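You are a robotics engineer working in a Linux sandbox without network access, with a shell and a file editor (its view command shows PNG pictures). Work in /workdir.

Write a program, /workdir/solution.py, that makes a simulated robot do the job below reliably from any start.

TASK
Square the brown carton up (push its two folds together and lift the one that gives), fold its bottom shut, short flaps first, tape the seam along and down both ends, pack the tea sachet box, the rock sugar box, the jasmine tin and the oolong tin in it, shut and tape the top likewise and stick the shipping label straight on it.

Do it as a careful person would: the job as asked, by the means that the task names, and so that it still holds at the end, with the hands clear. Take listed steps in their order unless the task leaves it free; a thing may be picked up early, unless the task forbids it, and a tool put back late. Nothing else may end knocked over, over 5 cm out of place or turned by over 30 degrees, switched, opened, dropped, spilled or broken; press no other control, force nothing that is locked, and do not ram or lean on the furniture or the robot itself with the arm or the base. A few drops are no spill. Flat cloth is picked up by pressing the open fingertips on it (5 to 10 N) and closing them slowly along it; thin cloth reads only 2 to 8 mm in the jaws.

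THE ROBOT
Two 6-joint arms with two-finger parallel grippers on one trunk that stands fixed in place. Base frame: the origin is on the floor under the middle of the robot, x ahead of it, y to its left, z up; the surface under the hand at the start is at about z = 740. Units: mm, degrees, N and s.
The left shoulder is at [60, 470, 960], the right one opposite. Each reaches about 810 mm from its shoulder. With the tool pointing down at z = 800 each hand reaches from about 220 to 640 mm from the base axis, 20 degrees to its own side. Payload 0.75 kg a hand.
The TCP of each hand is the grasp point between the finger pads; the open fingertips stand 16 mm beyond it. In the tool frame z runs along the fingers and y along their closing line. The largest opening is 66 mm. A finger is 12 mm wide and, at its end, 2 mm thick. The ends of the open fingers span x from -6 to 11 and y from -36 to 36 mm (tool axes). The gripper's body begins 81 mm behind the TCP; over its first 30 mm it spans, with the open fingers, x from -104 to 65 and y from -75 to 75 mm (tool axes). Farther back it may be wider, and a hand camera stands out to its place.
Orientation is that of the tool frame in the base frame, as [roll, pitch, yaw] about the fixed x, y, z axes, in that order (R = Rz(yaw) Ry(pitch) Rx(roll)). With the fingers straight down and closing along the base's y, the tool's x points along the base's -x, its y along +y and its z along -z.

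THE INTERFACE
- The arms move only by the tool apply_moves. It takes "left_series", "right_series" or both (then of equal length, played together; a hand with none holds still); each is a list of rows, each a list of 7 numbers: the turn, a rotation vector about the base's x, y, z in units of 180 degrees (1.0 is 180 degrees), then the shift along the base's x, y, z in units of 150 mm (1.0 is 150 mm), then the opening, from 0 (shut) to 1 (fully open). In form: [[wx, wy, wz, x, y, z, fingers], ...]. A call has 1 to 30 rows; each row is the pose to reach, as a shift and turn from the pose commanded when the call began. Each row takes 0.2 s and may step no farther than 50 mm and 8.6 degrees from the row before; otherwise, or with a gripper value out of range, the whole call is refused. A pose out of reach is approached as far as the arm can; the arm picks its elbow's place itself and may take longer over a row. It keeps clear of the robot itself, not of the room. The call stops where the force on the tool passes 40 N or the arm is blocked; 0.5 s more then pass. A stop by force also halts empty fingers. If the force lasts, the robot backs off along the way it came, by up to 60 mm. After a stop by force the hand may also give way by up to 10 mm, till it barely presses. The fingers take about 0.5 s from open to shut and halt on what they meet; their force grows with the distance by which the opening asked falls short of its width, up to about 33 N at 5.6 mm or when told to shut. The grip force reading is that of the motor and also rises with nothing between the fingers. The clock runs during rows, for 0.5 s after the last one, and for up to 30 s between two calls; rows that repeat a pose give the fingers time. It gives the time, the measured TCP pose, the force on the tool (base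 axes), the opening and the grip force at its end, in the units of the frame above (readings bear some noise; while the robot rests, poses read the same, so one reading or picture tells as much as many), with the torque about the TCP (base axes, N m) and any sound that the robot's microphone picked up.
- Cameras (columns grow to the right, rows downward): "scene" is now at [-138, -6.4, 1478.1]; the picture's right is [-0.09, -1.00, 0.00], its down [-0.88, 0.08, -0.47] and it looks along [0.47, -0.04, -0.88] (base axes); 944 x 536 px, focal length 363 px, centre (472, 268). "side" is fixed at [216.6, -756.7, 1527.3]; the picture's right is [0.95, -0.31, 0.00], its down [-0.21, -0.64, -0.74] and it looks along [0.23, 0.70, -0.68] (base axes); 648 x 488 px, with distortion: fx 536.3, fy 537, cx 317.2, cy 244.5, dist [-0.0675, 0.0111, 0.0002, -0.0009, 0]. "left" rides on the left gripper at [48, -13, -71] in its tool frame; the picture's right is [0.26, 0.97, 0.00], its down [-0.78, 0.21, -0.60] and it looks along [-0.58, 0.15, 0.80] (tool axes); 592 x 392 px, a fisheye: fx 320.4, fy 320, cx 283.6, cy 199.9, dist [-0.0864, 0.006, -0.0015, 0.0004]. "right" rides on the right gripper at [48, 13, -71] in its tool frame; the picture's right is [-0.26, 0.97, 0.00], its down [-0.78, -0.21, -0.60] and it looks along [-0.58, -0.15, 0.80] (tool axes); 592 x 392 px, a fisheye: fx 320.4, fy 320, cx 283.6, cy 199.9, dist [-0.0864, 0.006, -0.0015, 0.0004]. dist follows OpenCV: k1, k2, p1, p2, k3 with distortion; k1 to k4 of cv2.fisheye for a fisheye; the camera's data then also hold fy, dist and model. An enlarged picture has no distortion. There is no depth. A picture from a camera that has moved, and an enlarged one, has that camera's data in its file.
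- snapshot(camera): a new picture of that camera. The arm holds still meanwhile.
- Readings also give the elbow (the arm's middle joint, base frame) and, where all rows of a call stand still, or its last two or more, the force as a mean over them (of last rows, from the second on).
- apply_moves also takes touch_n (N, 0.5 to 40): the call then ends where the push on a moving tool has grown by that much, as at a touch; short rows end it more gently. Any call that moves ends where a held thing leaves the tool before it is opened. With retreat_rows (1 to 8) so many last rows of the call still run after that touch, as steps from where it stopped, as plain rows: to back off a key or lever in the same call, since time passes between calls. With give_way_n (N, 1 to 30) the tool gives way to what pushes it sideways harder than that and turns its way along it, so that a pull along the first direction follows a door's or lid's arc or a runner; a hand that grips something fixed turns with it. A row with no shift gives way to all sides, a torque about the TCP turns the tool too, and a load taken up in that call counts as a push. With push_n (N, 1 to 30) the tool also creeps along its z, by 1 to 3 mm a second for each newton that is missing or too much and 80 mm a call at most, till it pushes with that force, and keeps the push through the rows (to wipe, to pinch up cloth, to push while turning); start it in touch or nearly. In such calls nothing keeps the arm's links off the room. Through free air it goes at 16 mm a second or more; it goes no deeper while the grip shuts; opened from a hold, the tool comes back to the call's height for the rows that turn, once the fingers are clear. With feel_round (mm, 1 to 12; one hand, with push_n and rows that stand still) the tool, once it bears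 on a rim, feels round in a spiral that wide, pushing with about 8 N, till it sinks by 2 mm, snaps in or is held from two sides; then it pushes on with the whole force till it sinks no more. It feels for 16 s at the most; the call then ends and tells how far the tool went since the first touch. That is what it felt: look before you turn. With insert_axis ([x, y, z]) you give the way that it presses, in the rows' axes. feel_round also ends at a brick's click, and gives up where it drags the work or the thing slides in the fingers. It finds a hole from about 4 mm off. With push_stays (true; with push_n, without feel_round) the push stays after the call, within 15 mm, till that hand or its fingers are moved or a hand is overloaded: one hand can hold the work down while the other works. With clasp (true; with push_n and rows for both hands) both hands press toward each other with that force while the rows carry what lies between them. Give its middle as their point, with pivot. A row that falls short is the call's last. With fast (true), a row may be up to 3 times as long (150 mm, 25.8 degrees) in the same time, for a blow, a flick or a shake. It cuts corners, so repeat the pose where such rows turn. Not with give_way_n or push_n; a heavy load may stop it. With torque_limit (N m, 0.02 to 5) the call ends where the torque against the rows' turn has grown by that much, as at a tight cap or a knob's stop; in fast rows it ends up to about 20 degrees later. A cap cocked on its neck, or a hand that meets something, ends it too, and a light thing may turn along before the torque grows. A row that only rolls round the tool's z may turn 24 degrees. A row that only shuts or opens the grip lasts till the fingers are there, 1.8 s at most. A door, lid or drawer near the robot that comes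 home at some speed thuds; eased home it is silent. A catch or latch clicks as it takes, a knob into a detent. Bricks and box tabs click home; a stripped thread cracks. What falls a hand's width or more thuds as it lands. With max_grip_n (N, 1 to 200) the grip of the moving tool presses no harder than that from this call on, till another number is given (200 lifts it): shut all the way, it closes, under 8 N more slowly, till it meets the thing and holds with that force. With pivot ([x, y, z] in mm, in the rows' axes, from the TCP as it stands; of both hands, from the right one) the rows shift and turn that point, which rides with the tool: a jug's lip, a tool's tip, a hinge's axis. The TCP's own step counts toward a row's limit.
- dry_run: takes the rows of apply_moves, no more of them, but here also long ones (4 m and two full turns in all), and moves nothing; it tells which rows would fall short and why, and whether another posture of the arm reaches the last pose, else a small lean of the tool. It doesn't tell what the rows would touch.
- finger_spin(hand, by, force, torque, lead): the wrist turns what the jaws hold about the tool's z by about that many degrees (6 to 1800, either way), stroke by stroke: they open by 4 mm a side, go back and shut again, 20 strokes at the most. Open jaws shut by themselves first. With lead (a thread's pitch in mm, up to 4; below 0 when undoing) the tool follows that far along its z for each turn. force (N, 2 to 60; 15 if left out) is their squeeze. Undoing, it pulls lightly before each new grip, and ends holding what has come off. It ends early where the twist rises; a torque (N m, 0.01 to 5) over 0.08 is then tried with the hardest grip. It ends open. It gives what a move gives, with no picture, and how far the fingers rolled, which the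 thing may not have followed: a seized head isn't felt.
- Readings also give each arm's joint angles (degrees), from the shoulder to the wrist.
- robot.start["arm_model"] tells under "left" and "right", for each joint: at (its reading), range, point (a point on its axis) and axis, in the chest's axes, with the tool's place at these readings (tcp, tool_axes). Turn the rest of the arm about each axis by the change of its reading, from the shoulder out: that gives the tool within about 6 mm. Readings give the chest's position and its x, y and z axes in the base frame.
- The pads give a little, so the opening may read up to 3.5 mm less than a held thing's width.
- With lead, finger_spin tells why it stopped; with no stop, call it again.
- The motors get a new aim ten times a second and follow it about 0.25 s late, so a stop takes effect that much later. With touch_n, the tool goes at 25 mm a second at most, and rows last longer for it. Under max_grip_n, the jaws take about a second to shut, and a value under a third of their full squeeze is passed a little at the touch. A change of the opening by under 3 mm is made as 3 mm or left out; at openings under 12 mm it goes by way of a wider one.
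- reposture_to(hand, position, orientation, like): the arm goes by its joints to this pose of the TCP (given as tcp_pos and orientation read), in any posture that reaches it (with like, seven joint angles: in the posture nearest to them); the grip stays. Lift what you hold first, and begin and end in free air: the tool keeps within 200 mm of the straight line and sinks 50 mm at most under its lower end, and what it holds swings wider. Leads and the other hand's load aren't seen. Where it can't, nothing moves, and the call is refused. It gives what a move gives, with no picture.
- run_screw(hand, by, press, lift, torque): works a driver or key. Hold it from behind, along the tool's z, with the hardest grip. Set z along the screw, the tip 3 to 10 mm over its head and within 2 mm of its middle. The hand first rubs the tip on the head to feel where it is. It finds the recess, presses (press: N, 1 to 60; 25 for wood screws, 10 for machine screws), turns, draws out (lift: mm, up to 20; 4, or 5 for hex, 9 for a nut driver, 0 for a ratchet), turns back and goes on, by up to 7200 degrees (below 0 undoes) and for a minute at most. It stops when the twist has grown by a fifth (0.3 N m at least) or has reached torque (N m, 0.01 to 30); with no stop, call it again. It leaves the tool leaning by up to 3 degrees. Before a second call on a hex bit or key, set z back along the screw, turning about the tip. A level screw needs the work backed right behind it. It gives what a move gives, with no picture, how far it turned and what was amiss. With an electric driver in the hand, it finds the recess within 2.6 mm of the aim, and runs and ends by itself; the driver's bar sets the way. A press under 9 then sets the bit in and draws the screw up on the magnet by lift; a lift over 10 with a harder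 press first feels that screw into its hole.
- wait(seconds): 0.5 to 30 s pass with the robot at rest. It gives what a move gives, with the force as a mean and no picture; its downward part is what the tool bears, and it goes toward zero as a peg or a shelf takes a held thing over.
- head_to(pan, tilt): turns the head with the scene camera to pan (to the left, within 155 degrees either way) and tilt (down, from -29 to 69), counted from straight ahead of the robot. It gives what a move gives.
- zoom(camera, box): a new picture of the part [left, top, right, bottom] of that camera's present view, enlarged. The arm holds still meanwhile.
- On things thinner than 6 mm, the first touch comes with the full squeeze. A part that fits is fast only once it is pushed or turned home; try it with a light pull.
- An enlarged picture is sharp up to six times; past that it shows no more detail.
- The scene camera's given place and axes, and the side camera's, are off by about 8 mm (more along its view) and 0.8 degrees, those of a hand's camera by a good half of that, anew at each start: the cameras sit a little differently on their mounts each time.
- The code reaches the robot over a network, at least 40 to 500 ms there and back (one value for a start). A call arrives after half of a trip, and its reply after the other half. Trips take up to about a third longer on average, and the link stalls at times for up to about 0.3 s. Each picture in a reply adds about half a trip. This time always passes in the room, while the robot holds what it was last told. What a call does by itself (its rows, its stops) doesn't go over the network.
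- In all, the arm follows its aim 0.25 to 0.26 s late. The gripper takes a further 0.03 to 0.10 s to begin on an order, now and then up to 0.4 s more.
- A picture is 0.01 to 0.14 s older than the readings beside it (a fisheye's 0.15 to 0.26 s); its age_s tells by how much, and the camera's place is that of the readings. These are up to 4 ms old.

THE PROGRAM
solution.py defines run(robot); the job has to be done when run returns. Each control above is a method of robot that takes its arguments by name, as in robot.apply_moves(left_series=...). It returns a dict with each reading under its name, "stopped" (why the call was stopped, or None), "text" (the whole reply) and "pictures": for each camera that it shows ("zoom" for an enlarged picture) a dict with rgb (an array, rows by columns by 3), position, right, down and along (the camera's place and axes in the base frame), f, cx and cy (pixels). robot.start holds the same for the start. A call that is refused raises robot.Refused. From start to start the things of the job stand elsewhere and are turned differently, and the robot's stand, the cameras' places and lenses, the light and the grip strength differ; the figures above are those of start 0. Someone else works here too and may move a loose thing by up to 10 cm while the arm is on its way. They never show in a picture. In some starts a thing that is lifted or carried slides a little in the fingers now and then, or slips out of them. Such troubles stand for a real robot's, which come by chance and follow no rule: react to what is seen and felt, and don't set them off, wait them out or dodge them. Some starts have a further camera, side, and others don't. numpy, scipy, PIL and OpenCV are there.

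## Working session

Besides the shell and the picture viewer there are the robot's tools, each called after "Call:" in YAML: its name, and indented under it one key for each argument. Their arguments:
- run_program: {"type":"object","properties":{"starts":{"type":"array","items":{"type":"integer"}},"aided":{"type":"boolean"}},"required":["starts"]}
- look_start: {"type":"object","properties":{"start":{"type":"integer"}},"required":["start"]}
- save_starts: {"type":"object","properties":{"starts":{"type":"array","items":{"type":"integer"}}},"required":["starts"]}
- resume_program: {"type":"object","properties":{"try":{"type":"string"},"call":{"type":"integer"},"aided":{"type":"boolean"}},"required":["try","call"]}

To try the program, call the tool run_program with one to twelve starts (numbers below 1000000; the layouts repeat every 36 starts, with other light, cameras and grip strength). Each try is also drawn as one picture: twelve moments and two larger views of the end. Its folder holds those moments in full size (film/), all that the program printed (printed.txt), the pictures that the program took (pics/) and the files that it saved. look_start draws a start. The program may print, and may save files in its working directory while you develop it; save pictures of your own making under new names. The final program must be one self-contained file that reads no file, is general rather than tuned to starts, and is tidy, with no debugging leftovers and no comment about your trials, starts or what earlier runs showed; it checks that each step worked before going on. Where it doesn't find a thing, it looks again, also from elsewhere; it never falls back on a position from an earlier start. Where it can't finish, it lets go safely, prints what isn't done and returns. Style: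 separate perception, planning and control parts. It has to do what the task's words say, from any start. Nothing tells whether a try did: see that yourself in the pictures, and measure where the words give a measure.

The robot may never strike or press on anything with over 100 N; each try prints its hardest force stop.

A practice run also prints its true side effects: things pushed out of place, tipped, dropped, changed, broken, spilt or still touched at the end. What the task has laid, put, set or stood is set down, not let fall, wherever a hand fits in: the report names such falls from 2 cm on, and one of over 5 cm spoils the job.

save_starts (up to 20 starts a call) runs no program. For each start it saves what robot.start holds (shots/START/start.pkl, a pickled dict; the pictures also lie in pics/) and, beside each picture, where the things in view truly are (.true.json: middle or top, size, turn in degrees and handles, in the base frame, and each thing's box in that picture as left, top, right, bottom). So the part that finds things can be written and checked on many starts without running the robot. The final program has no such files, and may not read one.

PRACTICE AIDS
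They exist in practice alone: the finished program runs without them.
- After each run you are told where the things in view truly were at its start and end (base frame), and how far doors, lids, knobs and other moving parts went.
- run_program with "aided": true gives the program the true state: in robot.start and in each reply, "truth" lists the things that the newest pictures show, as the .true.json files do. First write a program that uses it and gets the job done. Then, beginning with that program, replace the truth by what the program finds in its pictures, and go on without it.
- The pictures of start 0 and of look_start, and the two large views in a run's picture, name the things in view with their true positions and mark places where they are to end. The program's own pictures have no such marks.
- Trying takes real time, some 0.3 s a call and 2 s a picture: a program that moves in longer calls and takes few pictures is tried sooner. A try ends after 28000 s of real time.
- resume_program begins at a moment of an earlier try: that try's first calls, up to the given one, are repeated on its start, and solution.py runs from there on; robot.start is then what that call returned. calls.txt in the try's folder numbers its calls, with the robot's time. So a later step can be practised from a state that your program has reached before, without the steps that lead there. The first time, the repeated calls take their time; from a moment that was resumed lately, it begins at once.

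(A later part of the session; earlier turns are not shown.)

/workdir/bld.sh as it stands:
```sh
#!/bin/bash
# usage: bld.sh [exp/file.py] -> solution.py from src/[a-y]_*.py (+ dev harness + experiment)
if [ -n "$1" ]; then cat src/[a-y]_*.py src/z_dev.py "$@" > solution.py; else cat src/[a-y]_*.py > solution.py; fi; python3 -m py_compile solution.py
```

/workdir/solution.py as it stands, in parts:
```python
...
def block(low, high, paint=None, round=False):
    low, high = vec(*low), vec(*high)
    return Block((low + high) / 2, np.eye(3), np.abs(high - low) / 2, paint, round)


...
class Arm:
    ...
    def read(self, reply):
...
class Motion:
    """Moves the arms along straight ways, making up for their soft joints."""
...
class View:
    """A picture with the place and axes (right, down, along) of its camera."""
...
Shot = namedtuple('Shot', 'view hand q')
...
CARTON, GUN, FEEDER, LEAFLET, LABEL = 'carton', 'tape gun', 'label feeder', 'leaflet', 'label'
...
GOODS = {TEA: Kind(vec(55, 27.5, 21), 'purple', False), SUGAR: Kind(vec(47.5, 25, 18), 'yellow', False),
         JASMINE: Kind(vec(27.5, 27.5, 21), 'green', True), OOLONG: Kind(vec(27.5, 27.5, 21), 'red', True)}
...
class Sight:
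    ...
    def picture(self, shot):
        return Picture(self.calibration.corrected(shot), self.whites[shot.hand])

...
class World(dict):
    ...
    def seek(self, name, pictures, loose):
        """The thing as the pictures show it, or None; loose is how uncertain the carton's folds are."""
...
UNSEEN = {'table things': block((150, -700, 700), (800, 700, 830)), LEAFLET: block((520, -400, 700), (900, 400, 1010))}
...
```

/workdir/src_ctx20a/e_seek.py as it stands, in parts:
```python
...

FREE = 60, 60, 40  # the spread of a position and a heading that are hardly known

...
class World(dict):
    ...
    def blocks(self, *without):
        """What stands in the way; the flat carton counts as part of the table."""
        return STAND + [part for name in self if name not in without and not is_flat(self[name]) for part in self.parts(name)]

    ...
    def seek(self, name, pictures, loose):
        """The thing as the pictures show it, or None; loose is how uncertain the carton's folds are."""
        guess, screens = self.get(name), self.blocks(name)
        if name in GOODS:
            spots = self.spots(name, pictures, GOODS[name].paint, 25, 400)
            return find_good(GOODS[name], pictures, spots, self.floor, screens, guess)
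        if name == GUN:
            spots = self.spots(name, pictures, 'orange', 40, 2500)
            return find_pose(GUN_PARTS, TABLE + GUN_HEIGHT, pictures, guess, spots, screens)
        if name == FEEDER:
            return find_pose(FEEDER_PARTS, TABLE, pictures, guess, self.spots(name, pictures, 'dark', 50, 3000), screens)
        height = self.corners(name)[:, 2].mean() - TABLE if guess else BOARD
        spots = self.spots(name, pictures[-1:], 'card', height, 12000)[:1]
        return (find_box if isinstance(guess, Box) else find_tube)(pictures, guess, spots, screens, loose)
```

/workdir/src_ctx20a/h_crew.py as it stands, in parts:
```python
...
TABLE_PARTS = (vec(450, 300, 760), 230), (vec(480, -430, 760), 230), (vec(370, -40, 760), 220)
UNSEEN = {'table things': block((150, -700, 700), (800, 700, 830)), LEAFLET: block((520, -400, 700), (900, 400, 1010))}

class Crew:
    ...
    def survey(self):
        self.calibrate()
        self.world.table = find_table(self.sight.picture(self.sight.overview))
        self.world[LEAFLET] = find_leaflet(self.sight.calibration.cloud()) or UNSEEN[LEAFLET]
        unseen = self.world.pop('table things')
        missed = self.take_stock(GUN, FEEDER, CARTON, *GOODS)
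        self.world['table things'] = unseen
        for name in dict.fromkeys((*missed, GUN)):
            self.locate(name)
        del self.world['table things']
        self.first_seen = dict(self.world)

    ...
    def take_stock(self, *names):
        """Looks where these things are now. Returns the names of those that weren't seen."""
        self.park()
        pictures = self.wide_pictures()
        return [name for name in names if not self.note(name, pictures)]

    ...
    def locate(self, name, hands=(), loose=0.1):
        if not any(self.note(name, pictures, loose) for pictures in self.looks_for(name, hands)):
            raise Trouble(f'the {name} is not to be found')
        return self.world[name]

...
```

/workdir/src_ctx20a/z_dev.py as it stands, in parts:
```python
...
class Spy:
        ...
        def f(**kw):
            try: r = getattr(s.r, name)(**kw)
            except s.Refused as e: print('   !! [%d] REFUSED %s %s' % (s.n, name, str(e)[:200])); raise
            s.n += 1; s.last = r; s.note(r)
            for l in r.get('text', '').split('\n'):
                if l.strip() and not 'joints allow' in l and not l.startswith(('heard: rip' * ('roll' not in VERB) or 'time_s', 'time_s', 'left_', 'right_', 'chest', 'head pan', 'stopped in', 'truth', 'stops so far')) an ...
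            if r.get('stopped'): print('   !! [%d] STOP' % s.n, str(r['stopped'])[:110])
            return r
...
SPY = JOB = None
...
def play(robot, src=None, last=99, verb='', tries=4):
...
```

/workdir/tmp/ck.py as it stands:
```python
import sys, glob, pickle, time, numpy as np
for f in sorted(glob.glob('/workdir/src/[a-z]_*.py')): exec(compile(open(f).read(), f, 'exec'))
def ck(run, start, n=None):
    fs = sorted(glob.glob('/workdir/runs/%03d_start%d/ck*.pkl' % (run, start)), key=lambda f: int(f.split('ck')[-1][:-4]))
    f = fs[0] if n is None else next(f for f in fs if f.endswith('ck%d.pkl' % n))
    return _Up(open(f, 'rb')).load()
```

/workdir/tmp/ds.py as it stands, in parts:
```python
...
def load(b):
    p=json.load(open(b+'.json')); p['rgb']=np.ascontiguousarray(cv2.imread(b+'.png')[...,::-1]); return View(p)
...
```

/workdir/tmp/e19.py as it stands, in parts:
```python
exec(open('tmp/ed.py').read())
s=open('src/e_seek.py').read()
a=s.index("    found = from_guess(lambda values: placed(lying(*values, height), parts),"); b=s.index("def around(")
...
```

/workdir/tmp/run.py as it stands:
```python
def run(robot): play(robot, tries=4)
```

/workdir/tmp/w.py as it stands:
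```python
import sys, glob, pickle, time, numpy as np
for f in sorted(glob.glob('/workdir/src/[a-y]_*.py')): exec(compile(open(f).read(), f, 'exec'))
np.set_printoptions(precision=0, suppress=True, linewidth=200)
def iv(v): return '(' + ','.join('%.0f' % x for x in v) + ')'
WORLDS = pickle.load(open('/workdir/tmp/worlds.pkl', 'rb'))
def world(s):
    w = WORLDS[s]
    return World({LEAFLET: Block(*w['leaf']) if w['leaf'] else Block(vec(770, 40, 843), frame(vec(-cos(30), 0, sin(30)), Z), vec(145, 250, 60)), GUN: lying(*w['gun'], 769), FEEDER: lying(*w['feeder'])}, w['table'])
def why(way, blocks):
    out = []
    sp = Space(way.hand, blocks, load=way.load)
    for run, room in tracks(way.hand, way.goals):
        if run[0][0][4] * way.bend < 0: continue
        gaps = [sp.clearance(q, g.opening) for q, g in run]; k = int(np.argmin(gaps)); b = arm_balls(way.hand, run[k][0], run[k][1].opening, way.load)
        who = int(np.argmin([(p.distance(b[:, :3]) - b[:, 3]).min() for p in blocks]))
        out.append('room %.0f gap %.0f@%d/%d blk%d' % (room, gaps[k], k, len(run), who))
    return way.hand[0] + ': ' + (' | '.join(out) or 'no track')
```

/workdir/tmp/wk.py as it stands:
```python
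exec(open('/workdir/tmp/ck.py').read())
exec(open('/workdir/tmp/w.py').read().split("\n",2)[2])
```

```bash
cd /workdir && export OMP_NUM_THREADS=1 && python3 - <<'E'
def rep(f, a, b):
    s=open(f).read(); assert s.count(a)==1,(f,a,s.count(a)); open(f,'w').write(s.replace(a,b))
rep('src/h_crew.py', "UNSEEN = {'table things': block(", "UNSEEN = {CLUTTER: block(")
rep('src/h_crew.py', """        unseen = self.world.pop('table things')
        missed = self.take_stock(GUN, FEEDER, CARTON, *GOODS)
        self.world['table things'] = unseen
        for name in dict.fromkeys((*missed, GUN)):
            self.locate(name)
        del self.world['table things']
""", """        for name in self.take_stock(GUN, FEEDER, CARTON, *GOODS):
            self.locate(name)
        del self.world[CLUTTER]
        self.locate(GUN)
""")
rep('src/e_seek.py', "guess, screens = self.get(name), self.blocks(name)", "guess, screens = self.get(name), self.blocks(name, CLUTTER)")
rep('src/e_seek.py', "FREE = 60, 60, 40 ", "CLUTTER = 'table things'  # stands for all that hasn't been found yet; the arms keep clear of it, but it hides nothing\nFREE = 60, 60, 40 ")
E
./bld.sh && cp solution.py solution_clean.py; sed -n 1,26p src/z_dev.py | cut -c1-260; sed -n 108,180p src/z_dev.py | cut -c1-260; grep -h "== 5 \|== 6 " runs/112_*/log.txt; for d in runs/113_*; do echo $d $(stat -c '%y' $d | cut -c12-19) $(ls $d/pics | wc -l); done
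```

```text
from scipy import optimize


# ---------------------------------------------------------------- dev harness
import sys, pickle, glob, json, os, time, traceback
np.set_printoptions(precision=1, suppress=True, linewidth=200)
def iv(v): return '(' + ','.join('%.0f' % x for x in v) + ')'
class Spy:
    """wraps the robot: counts calls, keeps the truth"""
    def __init__(s, robot, n=0):
        s.r = robot; s.start = robot.start; s.Refused = robot.Refused; s.n = n; s.last = robot.start; s.truth = {}; s.fresh = set(); s.tf = (0, np.zeros(3)); s.note(robot.start)
    def note(s, r):
        if 'truth' in r:
            s.fresh = {t['name'] for t in r['truth']}; s.truth.update({t['name']: t for t in r['truth']})
    def __getattr__(s, name):
        def f(**kw):
            try: r = getattr(s.r, name)(**kw)
            except s.Refused as e: print('   !! [%d] REFUSED %s %s' % (s.n, name, str(e)[:200])); raise
            s.n += 1; s.last = r; s.note(r)
            for l in r.get('text', '').split('\n'):
                if l.strip() and not 'joints allow' in l and not l.startswith(('heard: rip' * ('roll' not in VERB) or 'time_s', 'time_s', 'left_', 'right_', 'chest', 'head pan', 'stopped in', 'truth', 'stops so far')) and name in ('apply_moves', 'wait'): print
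            if r.get('stopped'): print('   !! [%d] STOP' % s.n, str(r['stopped'])[:110])
            return r
        return f
SPY = JOB = None
    P = [(vec(*(t[:2] if n == CARTON else t.p[:2])), vec(*SPY.truth[TRUE.get(n, n)]['centre'][:2])) for n, t in self.world.items() if TRUE.get(n, n) in SPY.truth and n != LEAFLET]
    if len(P) > 3:
        A, B = map(np.array, zip(*P)); a, b = A - A.mean(0), B - B.mean(0); th = atan2(np.sum(b[:, 0] * a[:, 1] - b[:, 1] * a[:, 0]), np.sum(a * b))
        SPY.tf = th, flat(A.mean(0) - rot(Z, th)[:2, :2] @ B.mean(0))
    c = self.sight.calibration; c.shots, c.marks, c.pairs = [], [], []
wrapm(Crew, 'survey', _survey)
_withdraw = Job.withdraw
def withdraw(self):
    e = sys.exc_info()[1]
    if e: print('  [%d] TROUBLE %s @ %s' % (SPY.n, str(e)[:100], ' '.join('%s:%d' % (f.name, f.lineno) for f in traceback.extract_tb(e.__traceback__) if hasattr(Job, f.name)))); rep(self.motion)
    if e and 'do not give' not in str(e):
        try: savepic('trouble%d' % SPY.n, self.sight.enlarged(vec(380, -40, 800), 330).view)
        except Exception as x: print('no pic', x)
    _withdraw(self)
Job.withdraw = withdraw
def savepic(name, v): cv2.imwrite(name + '.png', v.rgb[..., ::-1])
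class _Pk(pickle.Pickler):
    def persistent_id(s, o):
        if isinstance(o, Spy): return ('spy',)
        if isinstance(o, type) and globals().get(o.__name__) is o and o.__module__ == __name__: return ('cls', o.__name__)
    def reducer_override(s, o):
        c = type(o)
        if globals().get(c.__name__) is c and c.__module__ == __name__ and not isinstance(o, Spy):
            if isinstance(o, tuple): return c, tuple(o)
            if isinstance(o, dict): return c, (dict(o), o.table)
            return object.__new__, (c,), o.__dict__
        return NotImplemented
class _Up(pickle.Unpickler):
    def persistent_load(s, i): return SPY if i[0] == 'spy' else globals()[i[1]]
def keep(index):
    JOB.roller = None
    _Pk(open('ck%d.pkl' % SPY.n, 'wb')).dump((JOB, index, SPY.truth, SPY.tf))
def begin(robot, src=None):
    global SPY, JOB
    sys.stdout = open('log.txt', 'w', buffering=1); SPY = Spy(robot, src[1] if src else 0); index = 0
    if src:
        fs = glob.glob('/workdir/runs/%03d_%s/ck%d.pkl' % (src[0], src[2] if len(src) > 2 else '*', src[1]))
        JOB, index, truth, SPY.tf = _Up(open(fs[0], 'rb')).load(); truth.update(SPY.truth); SPY.truth = truth
        c = JOB.world.get(CARTON)
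        if isinstance(c, Box) and c.skew > 100: JOB.world[CARTON] = c._replace(skew=0, rim=c.skew)
    else: JOB = Job(SPY)
    return index
def play(robot, src=None, last=99, verb='', tries=4):
    VERB.update(verb.split()); first = begin(robot, src)
    for index, (name, step) in list(enumerate(JOB.steps()))[first:last + 1]:
        t0 = time.process_time()
        try: JOB.persist(step, tries)
        except Trouble as e: print('GAVE UP', name, e); return False
        except Exception: traceback.print_exc(file=sys.stdout); return False
        keep(index + 1); print('== %d %s done, ck %d, t %.0f cpu %.0f' % (index, name, SPY.n, SPY.last.get('time_s', 0), time.process_time() - t0))
    return True
def sidepic(p, r=90, name=None):
    global SIDECAM
    if 'SIDECAM' not in globals(): SIDECAM = SPY.snapshot(camera='side')['pictures']['side']
    c = SIDECAM; d = p - vec(*c['position']); z = d @ vec(*c['along']); u, v = c['cx'] + c['f'] * (d @ vec(*c['right'])) / z, c['cy'] + c['f'] * (d @ vec(*c['down'])) / z; k = c['f'] * r / z
    rgb = SPY.zoom(camera='side', box=[u - k * 1.2, v - k, u + k * 1.2, v + k])['pictures']['zoom']['rgb']; cv2.imwrite((name or 'side%d' % SPY.n) + '.png', np.asarray(rgb)[..., ::-1])

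def _pf(self, r, tube, height): print('  [%d] push h%.1f %s' % (SPY.n, height, 'OK' if r else 'slipped'))
wrapm(Job, 'push_folds', _pf)
_best = Job.best_place
def best_place(self, cands, wishes, *a):
    t0 = time.process_time(); place, wish = _best(self, cands, wishes, *a)
    print('  [%d] place %s wish %d/%d rate %.2f footing %.0f cpu %.0f' % (SPY.n, iv(place[:3]), list(wishes).index(wish), len(wishes), rate_all(wish(place), self.world.blocks(CARTON, *self.packed)), self.world.footing(place), time.process_time() - t0)); return
Job.best_place = best_place
_st = Job.start_tape
def start_tape(self, box, slant): print('  [%d] slant %d' % (SPY.n, slant)); return _st(self, box, slant)
Job.start_tape = start_tape
def _cc(self, r): savepic('packed%d' % SPY.n, self.close_pictures(CARTON)[0].view)
wrapm(Job, 'check_contents', _cc)
== 5 tape the bottom done, ck 446, t 0 cpu 17
== 6 turn the carton upright done, ck 503, t 0 cpu 19
== 5 tape the bottom done, ck 619, t 0 cpu 30
== 6 turn the carton upright done, ck 679, t 0 cpu 17
== 5 tape the bottom done, ck 624, t 0 cpu 29
== 6 turn the carton upright done, ck 682, t 0 cpu 16
== 5 tape the bottom done, ck 516, t 0 cpu 30
== 6 turn the carton upright done, ck 573, t 0 cpu 17
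== 5 tape the bottom done, ck 825, t 0 cpu 65
== 6 turn the carton upright done, ck 885, t 0 cpu 18
== 5 tape the bottom done, ck 397, t 0 cpu 16
== 6 turn the carton upright done, ck 455, t 0 cpu 23
== 5 tape the bottom done, ck 472, t 0 cpu 18
== 6 turn the carton upright done, ck 530, t 0 cpu 18
== 5 tape the bottom done, ck 472, t 0 cpu 14
== 6 turn the carton upright done, ck 531, t 0 cpu 48
== 5 tape the bottom done, ck 563, t 0 cpu 34
== 6 turn the carton upright done, ck 624, t 0 cpu 18
runs/113_start1000 05:55:02 224
runs/113_start1001 06:35:03 368
runs/113_start1002 06:42:56 368
runs/113_start1003 06:38:14 368
runs/113_start1004 05:26:03 266
runs/113_start1005 06:32:00 368
runs/113_start1006 06:32:48 368
runs/113_start1007 06:43:52 368
runs/113_start1008 06:38:50 368
runs/113_start1009 06:36:32 368
runs/113_start1010 06:41:18 368
runs/113_start1011 05:25:25 266
```

```bash
cd /workdir && export OMP_NUM_THREADS=1 && python3 - <<'E'
import calendar
end=calendar.timegm(__import__('time').strptime(__import__('subprocess').check_output(['date','-u','+%Y-%m-%d']).decode().strip()+' 07:31','%Y-%m-%d %H:%M'))
open('tmp/run.py','w').write('''
class TimeUp(BaseException): pass
_call = Motion.call
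def call(self, name, **kw):
    with open('clock.txt', 'w') as f: f.write('%%d' %% SPY.n)
    if os.stat('clock.txt').st_mtime > %d or SPY.n > 720: raise TimeUp()
    return _call(self, name, **kw)
Motion.call = call
CLEAN = %r
def run(robot):
    if 'truth' not in robot.start:
        ns = {'__name__': 'clean'}; exec(CLEAN, ns); return ns['run'](robot)
    try: play(robot, tries=5)
    except TimeUp: print('TIME UP at call', SPY.n, 'clock', time.time(), os.stat('clock.txt').st_mtime)
''' % (end, open('solution_clean.py').read()))
print(end, __import__('time').time())
E
./bld.sh tmp/run.py && python3 -c "import solution" && cat > tmp/t22.py <<'E'
exec(open('tmp/wk.py').read())
J=ck(112,133,83)[0]; W=J.world
import os
def pic(n):
    d=json.load(open('runs/112_start133/pics/%d_zoom.json'%n)); d['rgb']=cv2.imread('runs/112_start133/pics/%d_zoom.png'%n)[...,::-1]
    return J.sight.picture(Shot(View(d),None,None))
P=[pic(n) for n in (184,185,186)]
W[CLUTTER]=UNSEEN[CLUTTER]
g=W.pop(GUN); r=W.seek(GUN,P,0.1); print(g.p, r and r.p)
E
timeout 40 python3 tmp/t22.py 2>&1 | tail -3; grep -c TimeUp solution.py
```

```text
1798270260 1798267588.1502326
[ 466. -436.  769.] [ 466. -436.  769.]
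3
```

Call:
run_program:
  starts: [1001,1002,1005,1007,1009,1010]
  aided: true

```text
start 1001: the program ran to its end; ended at 1895 s after 721 calls; force stops 0; side effects: parcel back top is still touched; parcel jasmine is still touched; parcel jasmine does not stay where it was left; picture: runs/114_start1001/film.png
truly, at the start (base frame, mm): brown carton middle [444.0, -129.0, 742.0], turned -96.0 degrees; tea sachet box middle [389.0, 87.0, 761.0], turned -146.0 degrees; brown carton inside top [399.0, -125.0, 818.0], turned -96.0 degrees; rock sugar box middle [553.0, 164.0, 758.0], turned 23.0 degrees; jasmine tin middle [444.0, 252.0, 761.0], turned 171.0 degrees; oolong tin middle [328.0, 307.0, 761.0], turned 132.0 degrees; shipping label middle [711.0, -436.0, 815.0], turned -80.0 degrees; brown carton left bottom flap middle [363.0, -86.0, 748.0], turned to 0.0 degrees (shut 90.0, open 0.0); brown carton front bottom flap middle [355.0, -120.0, 742.0], turned to 0.0 degrees (shut 90.0, open 0.0); brown carton back bottom flap middle [340.0, -269.0, 751.0], turned to 0.0 degrees (shut 90.0, open 0.0); brown carton left wall middle [447.0, -94.0, 748.0], turned to 2.0 degrees (shut 90.0, open 0.0); brown carton back wall middle [428.0, -278.0, 751.0], turned to 178.0 degrees (shut 90.0, open 0.0); brown carton left top flap middle [532.0, -103.0, 748.0], turned to 0.0 degrees (shut 90.0, open 0.0); brown carton front top flap middle [532.0, -138.0, 742.0], turned to 0.0 degrees (shut 90.0, open 0.0); brown carton back top flap middle [517.0, -287.0, 751.0], turned to 0.0 degrees (shut 90.0, open 0.0)
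truly, at the end (base frame, mm): brown carton middle [397.0, 82.0, 793.0], turned -47.0 degrees; tea sachet box middle [393.0, -37.0, 769.0], turned 44.0 degrees; rock sugar box middle [290.0, 81.0, 766.0], turned 40.0 degrees; jasmine tin middle [324.0, 1.0, 768.0], turned 117.0 degrees; oolong tin middle [427.0, 400.0, 761.0], turned 148.0 degrees; shipping label middle [711.0, -436.0, 815.0], turned -80.0 degrees; brown carton back bottom flap middle [314.0, 1.0, 742.0], turned to 89.7 degrees (shut 90.0, open 0.0); brown carton back wall middle [286.0, -25.0, 792.0], turned to 91.2 degrees (shut 90.0, open 0.0); brown carton right bottom flap middle [391.0, -26.0, 746.0], turned to 89.7 degrees (shut 90.0, open 0.0); brown carton front bottom flap middle [369.0, 56.0, 742.0], turned to 89.7 degrees (shut 90.0, open 0.0); brown carton back top flap middle [267.0, -43.0, 871.0], turned to -41.9 degrees (shut 90.0, open 0.0); brown carton left bottom flap middle [292.0, 83.0, 746.0], turned to 89.7 degrees (shut 90.0, open 0.0); brown carton right wall middle [418.0, -53.0, 793.0], turned to 88.8 degrees (shut 90.0, open 0.0); brown carton right top flap middle [417.0, -53.0, 878.0], turned to 0.6 degrees (shut 90.0, open 0.0); brown carton left wall middle [265.0, 110.0, 793.0], turned to 88.8 degrees (shut 90.0, open 0.0); brown carton left top flap middle [265.0, 110.0, 878.0], turned to 0.2 degrees (shut 90.0, open 0.0)
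truly, parts that move: brown carton left bottom flap turns from 90 (shut) to 0 (open) degrees: 0 at the start, 0 to 158 on the way, 89.7 at the end; brown carton front bottom flap turns from 90 (shut) to 0 (open) degrees: 0 at the start, -1.5 to 90.6 on the way, 89.7 at the end; brown carton back bottom flap turns from 90 (shut) to 0 (open) degrees: 0 at the start, -1.5 to 90.5 on the way, 89.7 at the end; brown carton left wall turns from 90 (shut) to 0 (open) degrees: 2 at the start, 2 to 135 on the way, 88.8 at the end; brown carton back wall turns from 90 (shut) to 0 (open) degrees: 178 at the start, 45 to 178 on the way, 91.2 at the end; brown carton left top flap turns from 90 (shut) to 0 (open) degrees: 0 at the start, 0 to 5.1 on the way, 0.2 at the end; brown carton front top flap turns from 90 (shut) to 0 (open) degrees: 0 at the start, -39.6 to 3.1 on the way, -39.3 at the end; brown carton back top flap turns from 90 (shut) to 0 (open) degrees: 0 at the start, -51.7 to 1.8 on the way, -41.9 at the end

start 1002: the program ran to its end; ended at 1640 s after 721 calls; force stops 0; side effects: parcel sachets is still touched; picture: runs/114_start1002/film.png
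truly, at the start (base frame, mm): brown carton middle [332.0, -75.0, 742.0], turned -111.0 degrees; tea sachet box middle [243.0, 352.0, 761.0], turned 1.0 degrees; brown carton inside top [291.0, -60.0, 818.0], turned -111.0 degrees; rock sugar box middle [390.0, 357.0, 758.0], turned 131.0 degrees; jasmine tin middle [380.0, 185.0, 761.0], turned -141.0 degrees; oolong tin middle [282.0, 141.0, 761.0], turned 137.0 degrees; shipping label middle [484.0, -384.0, 815.0], turned -73.0 degrees; brown carton left wall middle [345.0, -42.0, 748.0], turned to 2.0 degrees (shut 90.0, open 0.0); brown carton left top flap middle [424.0, -72.0, 748.0], turned to 0.0 degrees (shut 90.0, open 0.0); brown carton front top flap middle [415.0, -107.0, 742.0], turned to 0.0 degrees (shut 90.0, open 0.0); brown carton back wall middle [280.0, -216.0, 751.0], turned to 178.0 degrees (shut 90.0, open 0.0); brown carton left bottom flap middle [265.0, -13.0, 748.0], turned to 0.0 degrees (shut 90.0, open 0.0); brown carton front bottom flap middle [249.0, -44.0, 742.0], turned to 0.0 degrees (shut 90.0, open 0.0); brown carton back top flap middle [363.0, -247.0, 751.0], turned to 0.0 degrees (shut 90.0, open 0.0); brown carton back bottom flap middle [196.0, -184.0, 751.0], turned to 0.0 degrees (shut 90.0, open 0.0); brown carton right wall middle [267.0, -249.0, 744.0], turned to 2.0 degrees (shut 90.0, open 0.0)
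truly, at the end (base frame, mm): brown carton middle [404.0, 89.0, 792.0], turned -45.0 degrees; tea sachet box middle [540.0, 405.0, 764.0], turned -58.0 degrees; brown carton inside top [349.0, 35.0, 748.0], turned -45.0 degrees; rock sugar box middle [432.0, 402.0, 758.0], turned 132.0 degrees; jasmine tin middle [325.0, 388.0, 761.0], turned -153.0 degrees; oolong tin middle [474.0, 298.0, 761.0], turned 141.0 degrees; shipping label middle [484.0, -384.0, 815.0], turned -73.0 degrees; brown carton back top flap middle [279.0, -38.0, 873.0], turned to -39.8 degrees (shut 90.0, open 0.0); brown carton right top flap middle [429.0, -45.0, 878.0], turned to 1.0 degrees (shut 90.0, open 0.0); brown carton back wall middle [296.0, -21.0, 793.0], turned to 91.1 degrees (shut 90.0, open 0.0); brown carton right wall middle [429.0, -46.0, 793.0], turned to 88.9 degrees (shut 90.0, open 0.0); brown carton right bottom flap middle [401.0, -19.0, 746.0], turned to 89.7 degrees (shut 90.0, open 0.0); brown carton back bottom flap middle [323.0, 6.0, 742.0], turned to 89.7 degrees (shut 90.0, open 0.0); brown carton left top flap middle [272.0, 114.0, 878.0], turned to -0.1 degrees (shut 90.0, open 0.0); brown carton front top flap middle [422.0, 106.0, 872.0], turned to -40.1 degrees (shut 90.0, open 0.0); brown carton front bottom flap middle [377.0, 62.0, 742.0], turned to 90.0 degrees (shut 90.0, open 0.0)
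truly, parts that move: brown carton left wall turns from 90 (shut) to 0 (open) degrees: 2 at the start, 2 to 135.1 on the way, 88.9 at the end; brown carton left top flap turns from 90 (shut) to 0 (open) degrees: 0 at the start, -0.2 to 0.4 on the way, -0.1 at the end; brown carton front top flap turns from 90 (shut) to 0 (open) degrees: 0 at the start, -40.3 to 2 on the way, -40.1 at the end; brown carton back wall turns from 90 (shut) to 0 (open) degrees: 178 at the start, 45 to 178 on the way, 91.1 at the end; brown carton left bottom flap turns from 90 (shut) to 0 (open) degrees: 0 at the start, -1.3 to 154.8 on the way, 89.9 at the end; brown carton front bottom flap turns from 90 (shut) to 0 (open) degrees: 0 at the start, -1.5 to 90.4 on the way, 90 at the end; brown carton back top flap turns from 90 (shut) to 0 (open) degrees: 0 at the start, -43 to 1.7 on the way, -39.8 at the end; brown carton back bottom flap turns from 90 (shut) to 0 (open) degrees: 0 at the start, -1.4 to 90.4 on the way, 89.7 at the end

start 1005: the program ran to its end; ended at 1699 s after 721 calls; force stops 0; side effects: none; picture: runs/114_start1005/film.png
truly, at the start (base frame, mm): brown carton middle [423.0, -108.0, 742.0], turned -100.0 degrees; tea sachet box middle [456.0, 146.0, 761.0], turned -81.0 degrees; brown carton inside top [379.0, -100.0, 818.0], turned -100.0 degrees; rock sugar box middle [537.0, 282.0, 758.0], turned -84.0 degrees; jasmine tin middle [437.0, 267.0, 761.0], turned -180.0 degrees; oolong tin middle [362.0, 145.0, 761.0], turned -46.0 degrees; shipping label middle [667.0, -468.0, 815.0], turned -99.0 degrees; brown carton back wall middle [397.0, -256.0, 751.0], turned to 178.0 degrees (shut 90.0, open 0.0); brown carton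 back bottom flap middle [310.0, -241.0, 751.0], turned to 0.0 degrees (shut 90.0, open 0.0); brown carton front bottom flap middle [335.0, -93.0, 742.0], turned to 0.0 degrees (shut 90.0, open 0.0); brown carton back top flap middle [485.0, -271.0, 751.0], turned to 0.0 degrees (shut 90.0, open 0.0); brown carton left wall middle [429.0, -74.0, 748.0], turned to 2.0 degrees (shut 90.0, open 0.0); brown carton left bottom flap middle [345.0, -59.0, 748.0], turned to 0.0 degrees (shut 90.0, open 0.0); brown carton front top flap middle [510.0, -123.0, 742.0], turned to 0.0 degrees (shut 90.0, open 0.0); brown carton left top flap middle [513.0, -88.0, 748.0], turned to 0.0 degrees (shut 90.0, open 0.0); red tape gun middle [459.0, -538.0, 769.0], turned 9.0 degrees
truly, at the end (base frame, mm): brown carton middle [391.0, 84.0, 792.0], turned -46.0 degrees; tea sachet box middle [390.0, -28.0, 769.0], turned 47.0 degrees; brown carton inside top [336.0, 31.0, 748.0], turned -46.0 degrees; rock sugar box middle [286.0, 89.0, 766.0], turned 37.0 degrees; jasmine tin middle [316.0, 4.0, 765.0], turned 142.0 degrees; oolong tin middle [355.0, 52.0, 764.0], turned 82.0 degrees; shipping label middle [667.0, -468.0, 815.0], turned -99.0 degrees; red tape gun middle [458.0, -541.0, 769.0], turned -11.0 degrees; brown carton left top flap middle [259.0, 110.0, 878.0], turned to 0.1 degrees (shut 90.0, open 0.0); brown carton front top flap middle [410.0, 103.0, 871.0], turned to -43.2 degrees (shut 90.0, open 0.0)
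truly, parts that move: brown carton back wall turns from 90 (shut) to 0 (open) degrees: 178 at the start, 45 to 178 on the way, 91.1 at the end; brown carton back bottom flap turns from 90 (shut) to 0 (open) degrees: 0 at the start, -1.5 to 90.5 on the way, 89.7 at the end; brown carton front bottom flap turns from 90 (shut) to 0 (open) degrees: 0 at the start, 0 to 90.5 on the way, 89.7 at the end; brown carton back top flap turns from 90 (shut) to 0 (open) degrees: 0 at the start, -44.3 to 2 on the way, -43.9 at the end; brown carton left wall turns from 90 (shut) to 0 (open) degrees: 2 at the start, 2 to 135 on the way, 88.9 at the end; brown carton left bottom flap turns from 90 (shut) to 0 (open) degrees: 0 at the start, -1 to 158.3 on the way, 89.7 at the end; brown carton front top flap turns from 90 (shut) to 0 (open) degrees: 0 at the start, -43.5 to 3.1 on the way, -43.2 at the end; brown carton left top flap turns from 90 (shut) to 0 (open) degrees: 0 at the start, 0 to 1.4 on the way, 0.1 at the end

start 1007: the program ran to its end; ended at 1958 s after 721 calls; force stops 0; side effects: none; picture: runs/114_start1007/film.png
truly, at the start (base frame, mm): brown carton middle [336.0, 74.0, 742.0], turned -109.0 degrees; tea sachet box middle [529.0, 123.0, 761.0], turned -59.0 degrees; brown carton inside top [293.0, 88.0, 818.0], turned -109.0 degrees; rock sugar box middle [515.0, 329.0, 758.0], turned -100.0 degrees; jasmine tin middle [296.0, 281.0, 761.0], turned -36.0 degrees; oolong tin middle [374.0, 459.0, 761.0], turned 113.0 degrees; shipping label middle [555.0, -220.0, 815.0], turned -105.0 degrees; brown carton back top flap middle [372.0, -97.0, 751.0], turned to 0.0 degrees (shut 90.0, open 0.0); brown carton back wall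 middle [288.0, -68.0, 751.0], turned to 178.0 degrees (shut 90.0, open 0.0); brown carton front top flap middle [420.0, 45.0, 742.0], turned to 0.0 degrees (shut 90.0, open 0.0); brown carton left top flap middle [427.0, 80.0, 748.0], turned to 0.0 degrees (shut 90.0, open 0.0); brown carton left wall middle [347.0, 107.0, 748.0], turned to 2.0 degrees (shut 90.0, open 0.0); brown carton back bottom flap middle [204.0, -40.0, 751.0], turned to 0.0 degrees (shut 90.0, open 0.0); brown carton front bottom flap middle [251.0, 102.0, 742.0], turned to 0.0 degrees (shut 90.0, open 0.0); brown carton left bottom flap middle [266.0, 134.0, 748.0], turned to 0.0 degrees (shut 90.0, open 0.0); label feeder middle [580.0, -227.0, 777.0], turned -105.0 degrees
truly, at the end (base frame, mm): brown carton middle [396.0, 80.0, 793.0], turned -47.0 degrees; tea sachet box middle [396.0, -32.0, 769.0], turned 47.0 degrees; brown carton inside top [341.0, 28.0, 748.0], turned -47.0 degrees; rock sugar box middle [287.0, 83.0, 766.0], turned 41.0 degrees; jasmine tin middle [324.0, -1.0, 764.0], turned -54.0 degrees; oolong tin middle [358.0, 45.0, 765.0], turned -110.0 degrees; shipping label middle [555.0, -220.0, 815.0], turned -105.0 degrees; red tape gun middle [411.0, -416.0, 769.0], turned -2.0 degrees; brown carton right top flap middle [418.0, -56.0, 878.0], turned to -0.1 degrees (shut 90.0, open 0.0); brown carton back top flap middle [268.0, -47.0, 870.0], turned to -43.8 degrees (shut 90.0, open 0.0); brown carton right wall middle [419.0, -55.0, 793.0], turned to 88.4 degrees (shut 90.0, open 0.0); label feeder middle [580.0, -227.0, 777.0], turned -105.0 degrees; brown carton back wall middle [287.0, -28.0, 792.0], turned to 91.6 degrees (shut 90.0, open 0.0); brown carton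 right bottom flap middle [392.0, -28.0, 746.0], turned to 89.7 degrees (shut 90.0, open 0.0); brown carton back bottom flap middle [315.0, -2.0, 742.0], turned to 89.6 degrees (shut 90.0, open 0.0); brown carton left top flap middle [264.0, 107.0, 878.0], turned to -0.1 degrees (shut 90.0, open 0.0)
truly, parts that move: brown carton back top flap turns from 90 (shut) to 0 (open) degrees: 0 at the start, -44.1 to 1.5 on the way, -43.8 at the end; brown carton back wall turns from 90 (shut) to 0 (open) degrees: 178 at the start, 45 to 178 on the way, 91.6 at the end; brown carton front top flap turns from 90 (shut) to 0 (open) degrees: 0 at the start, -43.9 to 3.3 on the way, -43.6 at the end; brown carton left top flap turns from 90 (shut) to 0 (open) degrees: 0 at the start, -0.3 to 2.4 on the way, -0.1 at the end; brown carton left wall turns from 90 (shut) to 0 (open) degrees: 2 at the start, 2 to 135 on the way, 88.4 at the end; brown carton back bottom flap turns from 90 (shut) to 0 (open) degrees: 0 at the start, -1.7 to 90.6 on the way, 89.6 at the end; brown carton front bottom flap turns from 90 (shut) to 0 (open) degrees: 0 at the start, 0 to 90.4 on the way, 89.6 at the end; brown carton left bottom flap turns from 90 (shut) to 0 (open) degrees: 0 at the start, -1.7 to 157.1 on the way, 89.7 at the end

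start 1009: the program ran to its end; ended at 1791 s after 721 calls; force stops 0; side effects: none; picture: runs/114_start1009/film.png
truly, at the start (base frame, mm): brown carton middle [495.0, -35.0, 742.0], turned -99.0 degrees; tea sachet box middle [382.0, 298.0, 761.0], turned -78.0 degrees; brown carton inside top [451.0, -28.0, 818.0], turned -99.0 degrees; rock sugar box middle [451.0, 140.0, 758.0], turned 25.0 degrees; jasmine tin middle [330.0, 136.0, 761.0], turned -40.0 degrees; oolong tin middle [567.0, 283.0, 761.0], turned -58.0 degrees; shipping label middle [607.0, -365.0, 815.0], turned -92.0 degrees; brown carton back bottom flap middle [384.0, -170.0, 751.0], turned to 0.0 degrees (shut 90.0, open 0.0); brown carton right bottom flap middle [382.0, -205.0, 744.0], turned to -0.0 degrees (shut 90.0, open 0.0); brown carton back wall middle [472.0, -184.0, 751.0], turned to 178.0 degrees (shut 90.0, open 0.0); brown carton front bottom flap middle [408.0, -22.0, 742.0], turned to 0.0 degrees (shut 90.0, open 0.0); brown carton left bottom flap middle [417.0, 13.0, 748.0], turned to 0.0 degrees (shut 90.0, open 0.0); brown carton back top flap middle [560.0, -197.0, 751.0], turned to 0.0 degrees (shut 90.0, open 0.0); brown carton left wall middle [501.0, -1.0, 748.0], turned to 2.0 degrees (shut 90.0, open 0.0); brown carton front top flap middle [583.0, -49.0, 742.0], turned to 0.0 degrees (shut 90.0, open 0.0); brown carton left top flap middle [585.0, -14.0, 748.0], turned to 0.0 degrees (shut 90.0, open 0.0)
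truly, at the end (base frame, mm): brown carton middle [391.0, 86.0, 793.0], turned -45.0 degrees; tea sachet box middle [395.0, -23.0, 769.0], turned 48.0 degrees; brown carton inside top [337.0, 32.0, 748.0], turned -45.0 degrees; rock sugar box middle [285.0, 86.0, 766.0], turned -138.0 degrees; jasmine tin middle [317.0, 5.0, 765.0], turned -81.0 degrees; oolong tin middle [352.0, 49.0, 765.0], turned 83.0 degrees; shipping label middle [607.0, -365.0, 815.0], turned -92.0 degrees; brown carton back top flap middle [264.0, -43.0, 870.0], turned to -45.5 degrees (shut 90.0, open 0.0); brown carton right top flap middle [416.0, -48.0, 878.0], turned to 0.7 degrees (shut 90.0, open 0.0); brown carton right wall middle [416.0, -49.0, 793.0], turned to 88.8 degrees (shut 90.0, open 0.0); brown carton back wall middle [284.0, -24.0, 792.0], turned to 91.2 degrees (shut 90.0, open 0.0); brown carton right bottom flap middle [389.0, -22.0, 746.0], turned to 89.7 degrees (shut 90.0, open 0.0); brown carton back bottom flap middle [311.0, 3.0, 742.0], turned to 89.7 degrees (shut 90.0, open 0.0); brown carton left top flap middle [259.0, 110.0, 878.0], turned to 0.2 degrees (shut 90.0, open 0.0); brown carton front top flap middle [410.0, 104.0, 871.0], turned to -43.7 degrees (shut 90.0, open 0.0); brown carton front bottom flap middle [364.0, 59.0, 742.0], turned to 89.7 degrees (shut 90.0, open 0.0)
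truly, parts that move: brown carton back bottom flap turns from 90 (shut) to 0 (open) degrees: 0 at the start, -0.8 to 90.6 on the way, 89.7 at the end; brown carton right bottom flap turns from 90 (shut) to 0 (open) degrees: -0 at the start, -0.4 to 153.8 on the way, 89.7 at the end; brown carton back wall turns from 90 (shut) to 0 (open) degrees: 178 at the start, 45 to 178 on the way, 91.2 at the end; brown carton front bottom flap turns from 90 (shut) to 0 (open) degrees: 0 at the start, 0 to 90.5 on the way, 89.7 at the end; brown carton left bottom flap turns from 90 (shut) to 0 (open) degrees: 0 at the start, -0.6 to 158 on the way, 89.7 at the end; brown carton back top flap turns from 90 (shut) to 0 (open) degrees: 0 at the start, -45.7 to 1.7 on the way, -45.5 at the end; brown carton left wall turns from 90 (shut) to 0 (open) degrees: 2 at the start, 2 to 135 on the way, 88.8 at the end; brown carton front top flap turns from 90 (shut) to 0 (open) degrees: 0 at the start, -43.9 to 1.6 on the way, -43.7 at the end

start 1010: the program ran to its end; ended at 1927 s after 721 calls; force stops 0; side effects: parcel back top is still touched; parcel sachets is still touched; picture: runs/114_start1010/film.png
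truly, at the start (base frame, mm): brown carton middle [279.0, -59.0, 742.0], turned -69.0 degrees; tea sachet box middle [480.0, 49.0, 761.0], turned -122.0 degrees; brown carton inside top [237.0, -75.0, 818.0], turned -69.0 degrees; rock sugar box middle [542.0, -88.0, 758.0], turned 2.0 degrees; jasmine tin middle [501.0, 194.0, 761.0], turned 99.0 degrees; oolong tin middle [365.0, 197.0, 761.0], turned 12.0 degrees; shipping label middle [482.0, -483.0, 815.0], turned -97.0 degrees; brown carton back top flap middle [416.0, -167.0, 751.0], turned to 0.0 degrees (shut 90.0, open 0.0); brown carton back wall middle [333.0, -199.0, 751.0], turned to 178.0 degrees (shut 90.0, open 0.0); brown carton right top flap middle [424.0, -202.0, 744.0], turned to -0.0 degrees (shut 90.0, open 0.0); brown carton right wall middle [345.0, -232.0, 744.0], turned to 2.0 degrees (shut 90.0, open 0.0); brown carton back bottom flap middle [250.0, -231.0, 751.0], turned to 0.0 degrees (shut 90.0, open 0.0); brown carton right bottom flap middle [266.0, -262.0, 744.0], turned to -0.0 degrees (shut 90.0, open 0.0); brown carton front top flap middle [362.0, -27.0, 742.0], turned to 0.0 degrees (shut 90.0, open 0.0); brown carton left top flap middle [346.0, 4.0, 748.0], turned to 0.0 degrees (shut 90.0, open 0.0); brown carton left wall middle [267.0, -26.0, 748.0], turned to 2.0 degrees (shut 90.0, open 0.0)
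truly, at the end (base frame, mm): brown carton middle [395.0, 82.0, 792.0], turned -47.0 degrees; tea sachet box middle [484.0, 262.0, 826.0], turned 176.0 degrees; brown carton inside top [338.0, 30.0, 748.0], turned -47.0 degrees; rock sugar box middle [345.0, 349.0, 758.0], turned 2.0 degrees; jasmine tin middle [541.0, 349.0, 761.0], turned 80.0 degrees; oolong tin middle [455.0, 348.0, 761.0], turned 5.0 degrees; shipping label middle [482.0, -483.0, 815.0], turned -97.0 degrees; brown carton back top flap middle [263.0, -41.0, 871.0], turned to -43.7 degrees (shut 90.0, open 0.0); brown carton right top flap middle [414.0, -52.0, 878.0], turned to 0.7 degrees (shut 90.0, open 0.0); brown carton back wall middle [283.0, -23.0, 792.0], turned to 90.7 degrees (shut 90.0, open 0.0); brown carton right wall middle [414.0, -53.0, 793.0], turned to 89.3 degrees (shut 90.0, open 0.0); brown carton front top flap middle [413.0, 100.0, 872.0], turned to -41.7 degrees (shut 90.0, open 0.0); brown carton right bottom flap middle [388.0, -25.0, 746.0], turned to 89.9 degrees (shut 90.0, open 0.0); brown carton back bottom flap middle [311.0, 3.0, 742.0], turned to 90.0 degrees (shut 90.0, open 0.0); brown carton front bottom flap middle [367.0, 56.0, 742.0], turned to 90.2 degrees (shut 90.0, open 0.0); brown carton left top flap middle [263.0, 112.0, 877.0], turned to 0.2 degrees (shut 90.0, open 0.0)
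truly, parts that move: brown carton back top flap turns from 90 (shut) to 0 (open) degrees: 0 at the start, -44.4 to 2.6 on the way, -43.7 at the end; brown carton back wall turns from 90 (shut) to 0 (open) degrees: 178 at the start, 45 to 178 on the way, 90.7 at the end; brown carton right top flap turns from 90 (shut) to 0 (open) degrees: -0 at the start, -0.1 to 3.6 on the way, 0.7 at the end; brown carton right wall turns from 90 (shut) to 0 (open) degrees: 2 at the start, 2 to 135 on the way, 89.3 at the end; brown carton back bottom flap turns from 90 (shut) to 0 (open) degrees: 0 at the start, -1.7 to 90.6 on the way, 90 at the end; brown carton right bottom flap turns from 90 (shut) to 0 (open) degrees: -0 at the start, -2.2 to 156.3 on the way, 89.9 at the end; brown carton front top flap turns from 90 (shut) to 0 (open) degrees: 0 at the start, -41.7 to 0.9 on the way, -41.7 at the end; brown carton left top flap turns from 90 (shut) to 0 (open) degrees: 0 at the start, -0.2 to 2.2 on the way, 0.2 at the end
```

```bash
cd /workdir && cp solution.py solution_dev114.py && cp solution_clean.py solution.py && for d in runs/114_*; do echo "### $d"; grep -h "TROUBLE\|GAVE\|== [5-9] \|TIME UP\|Traceback\|!!\|slipped" $d/log.txt | cut -c1-190; done
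```

```text
### runs/114_start1001
   !! [424] heard: snap
== 5 tape the bottom done, ck 471, t 0 cpu 17
== 6 turn the carton upright done, ck 528, t 0 cpu 16
  [581] TROUBLE a long flap is not bent out @ persist:2230 splay:2616
== 7 open its top wide done, ck 630, t 0 cpu 37
TIME UP at call 721 clock 1798270057.0918329 1798270057.0917003
### runs/114_start1002
   !! [464] heard: snap
== 5 tape the bottom done, ck 508, t 0 cpu 17
== 6 turn the carton upright done, ck 566, t 0 cpu 21
== 7 open its top wide done, ck 619, t 0 cpu 21
  [646] TROUBLE a hand was held back @ persist:2230 pack:2629 put_in:2648 pick_up:2281 check_arrival:2269
  [683] TROUBLE a hand was held back @ persist:2230 pack:2629 put_in:2648 pick_up:2281 check_arrival:2269
  [718] TROUBLE a hand was held back @ persist:2230 pack:2629 put_in:2648 pick_up:2281 check_arrival:2269
TIME UP at call 721 clock 1798269889.1968696 1798269889.196673
### runs/114_start1005
  [120] TROUBLE a hand was held back @ persist:2230 clear_table:2335 stow:2299 pick_up:2281 check_arrival:2269
   !! [430] heard: snap
== 5 tape the bottom done, ck 473, t 0 cpu 16
== 6 turn the carton upright done, ck 532, t 0 cpu 21
== 7 open its top wide done, ck 586, t 0 cpu 11
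TIME UP at call 721 clock 1798269952.6178982 1798269952.6177273
### runs/114_start1007
   !! [429] heard: snap
== 5 tape the bottom done, ck 474, t 0 cpu 14
== 6 turn the carton upright done, ck 533, t 0 cpu 21
== 7 open its top wide done, ck 587, t 0 cpu 16
TIME UP at call 721 clock 1798270193.0139394 1798270193.013419
### runs/114_start1009
   !! [425] heard: snap
== 5 tape the bottom done, ck 469, t 0 cpu 14
== 6 turn the carton upright done, ck 529, t 0 cpu 14
== 7 open its top wide done, ck 582, t 0 cpu 21
== 8 pack the goods done, ck 719, t 0 cpu 19
TIME UP at call 721 clock 1798270037.2601013 1798270037.259944
### runs/114_start1010
  [144] TROUBLE a hand was held back @ persist:2230 clear_table:2335 stow:2299 pick_up:2281 check_arrival:2269
   !! [538] heard: snap
== 5 tape the bottom done, ck 583, t 0 cpu 22
== 6 turn the carton upright done, ck 641, t 0 cpu 22
== 7 open its top wide done, ck 694, t 0 cpu 16
TIME UP at call 721 clock 1798270075.2451172 1798270075.2449749
```

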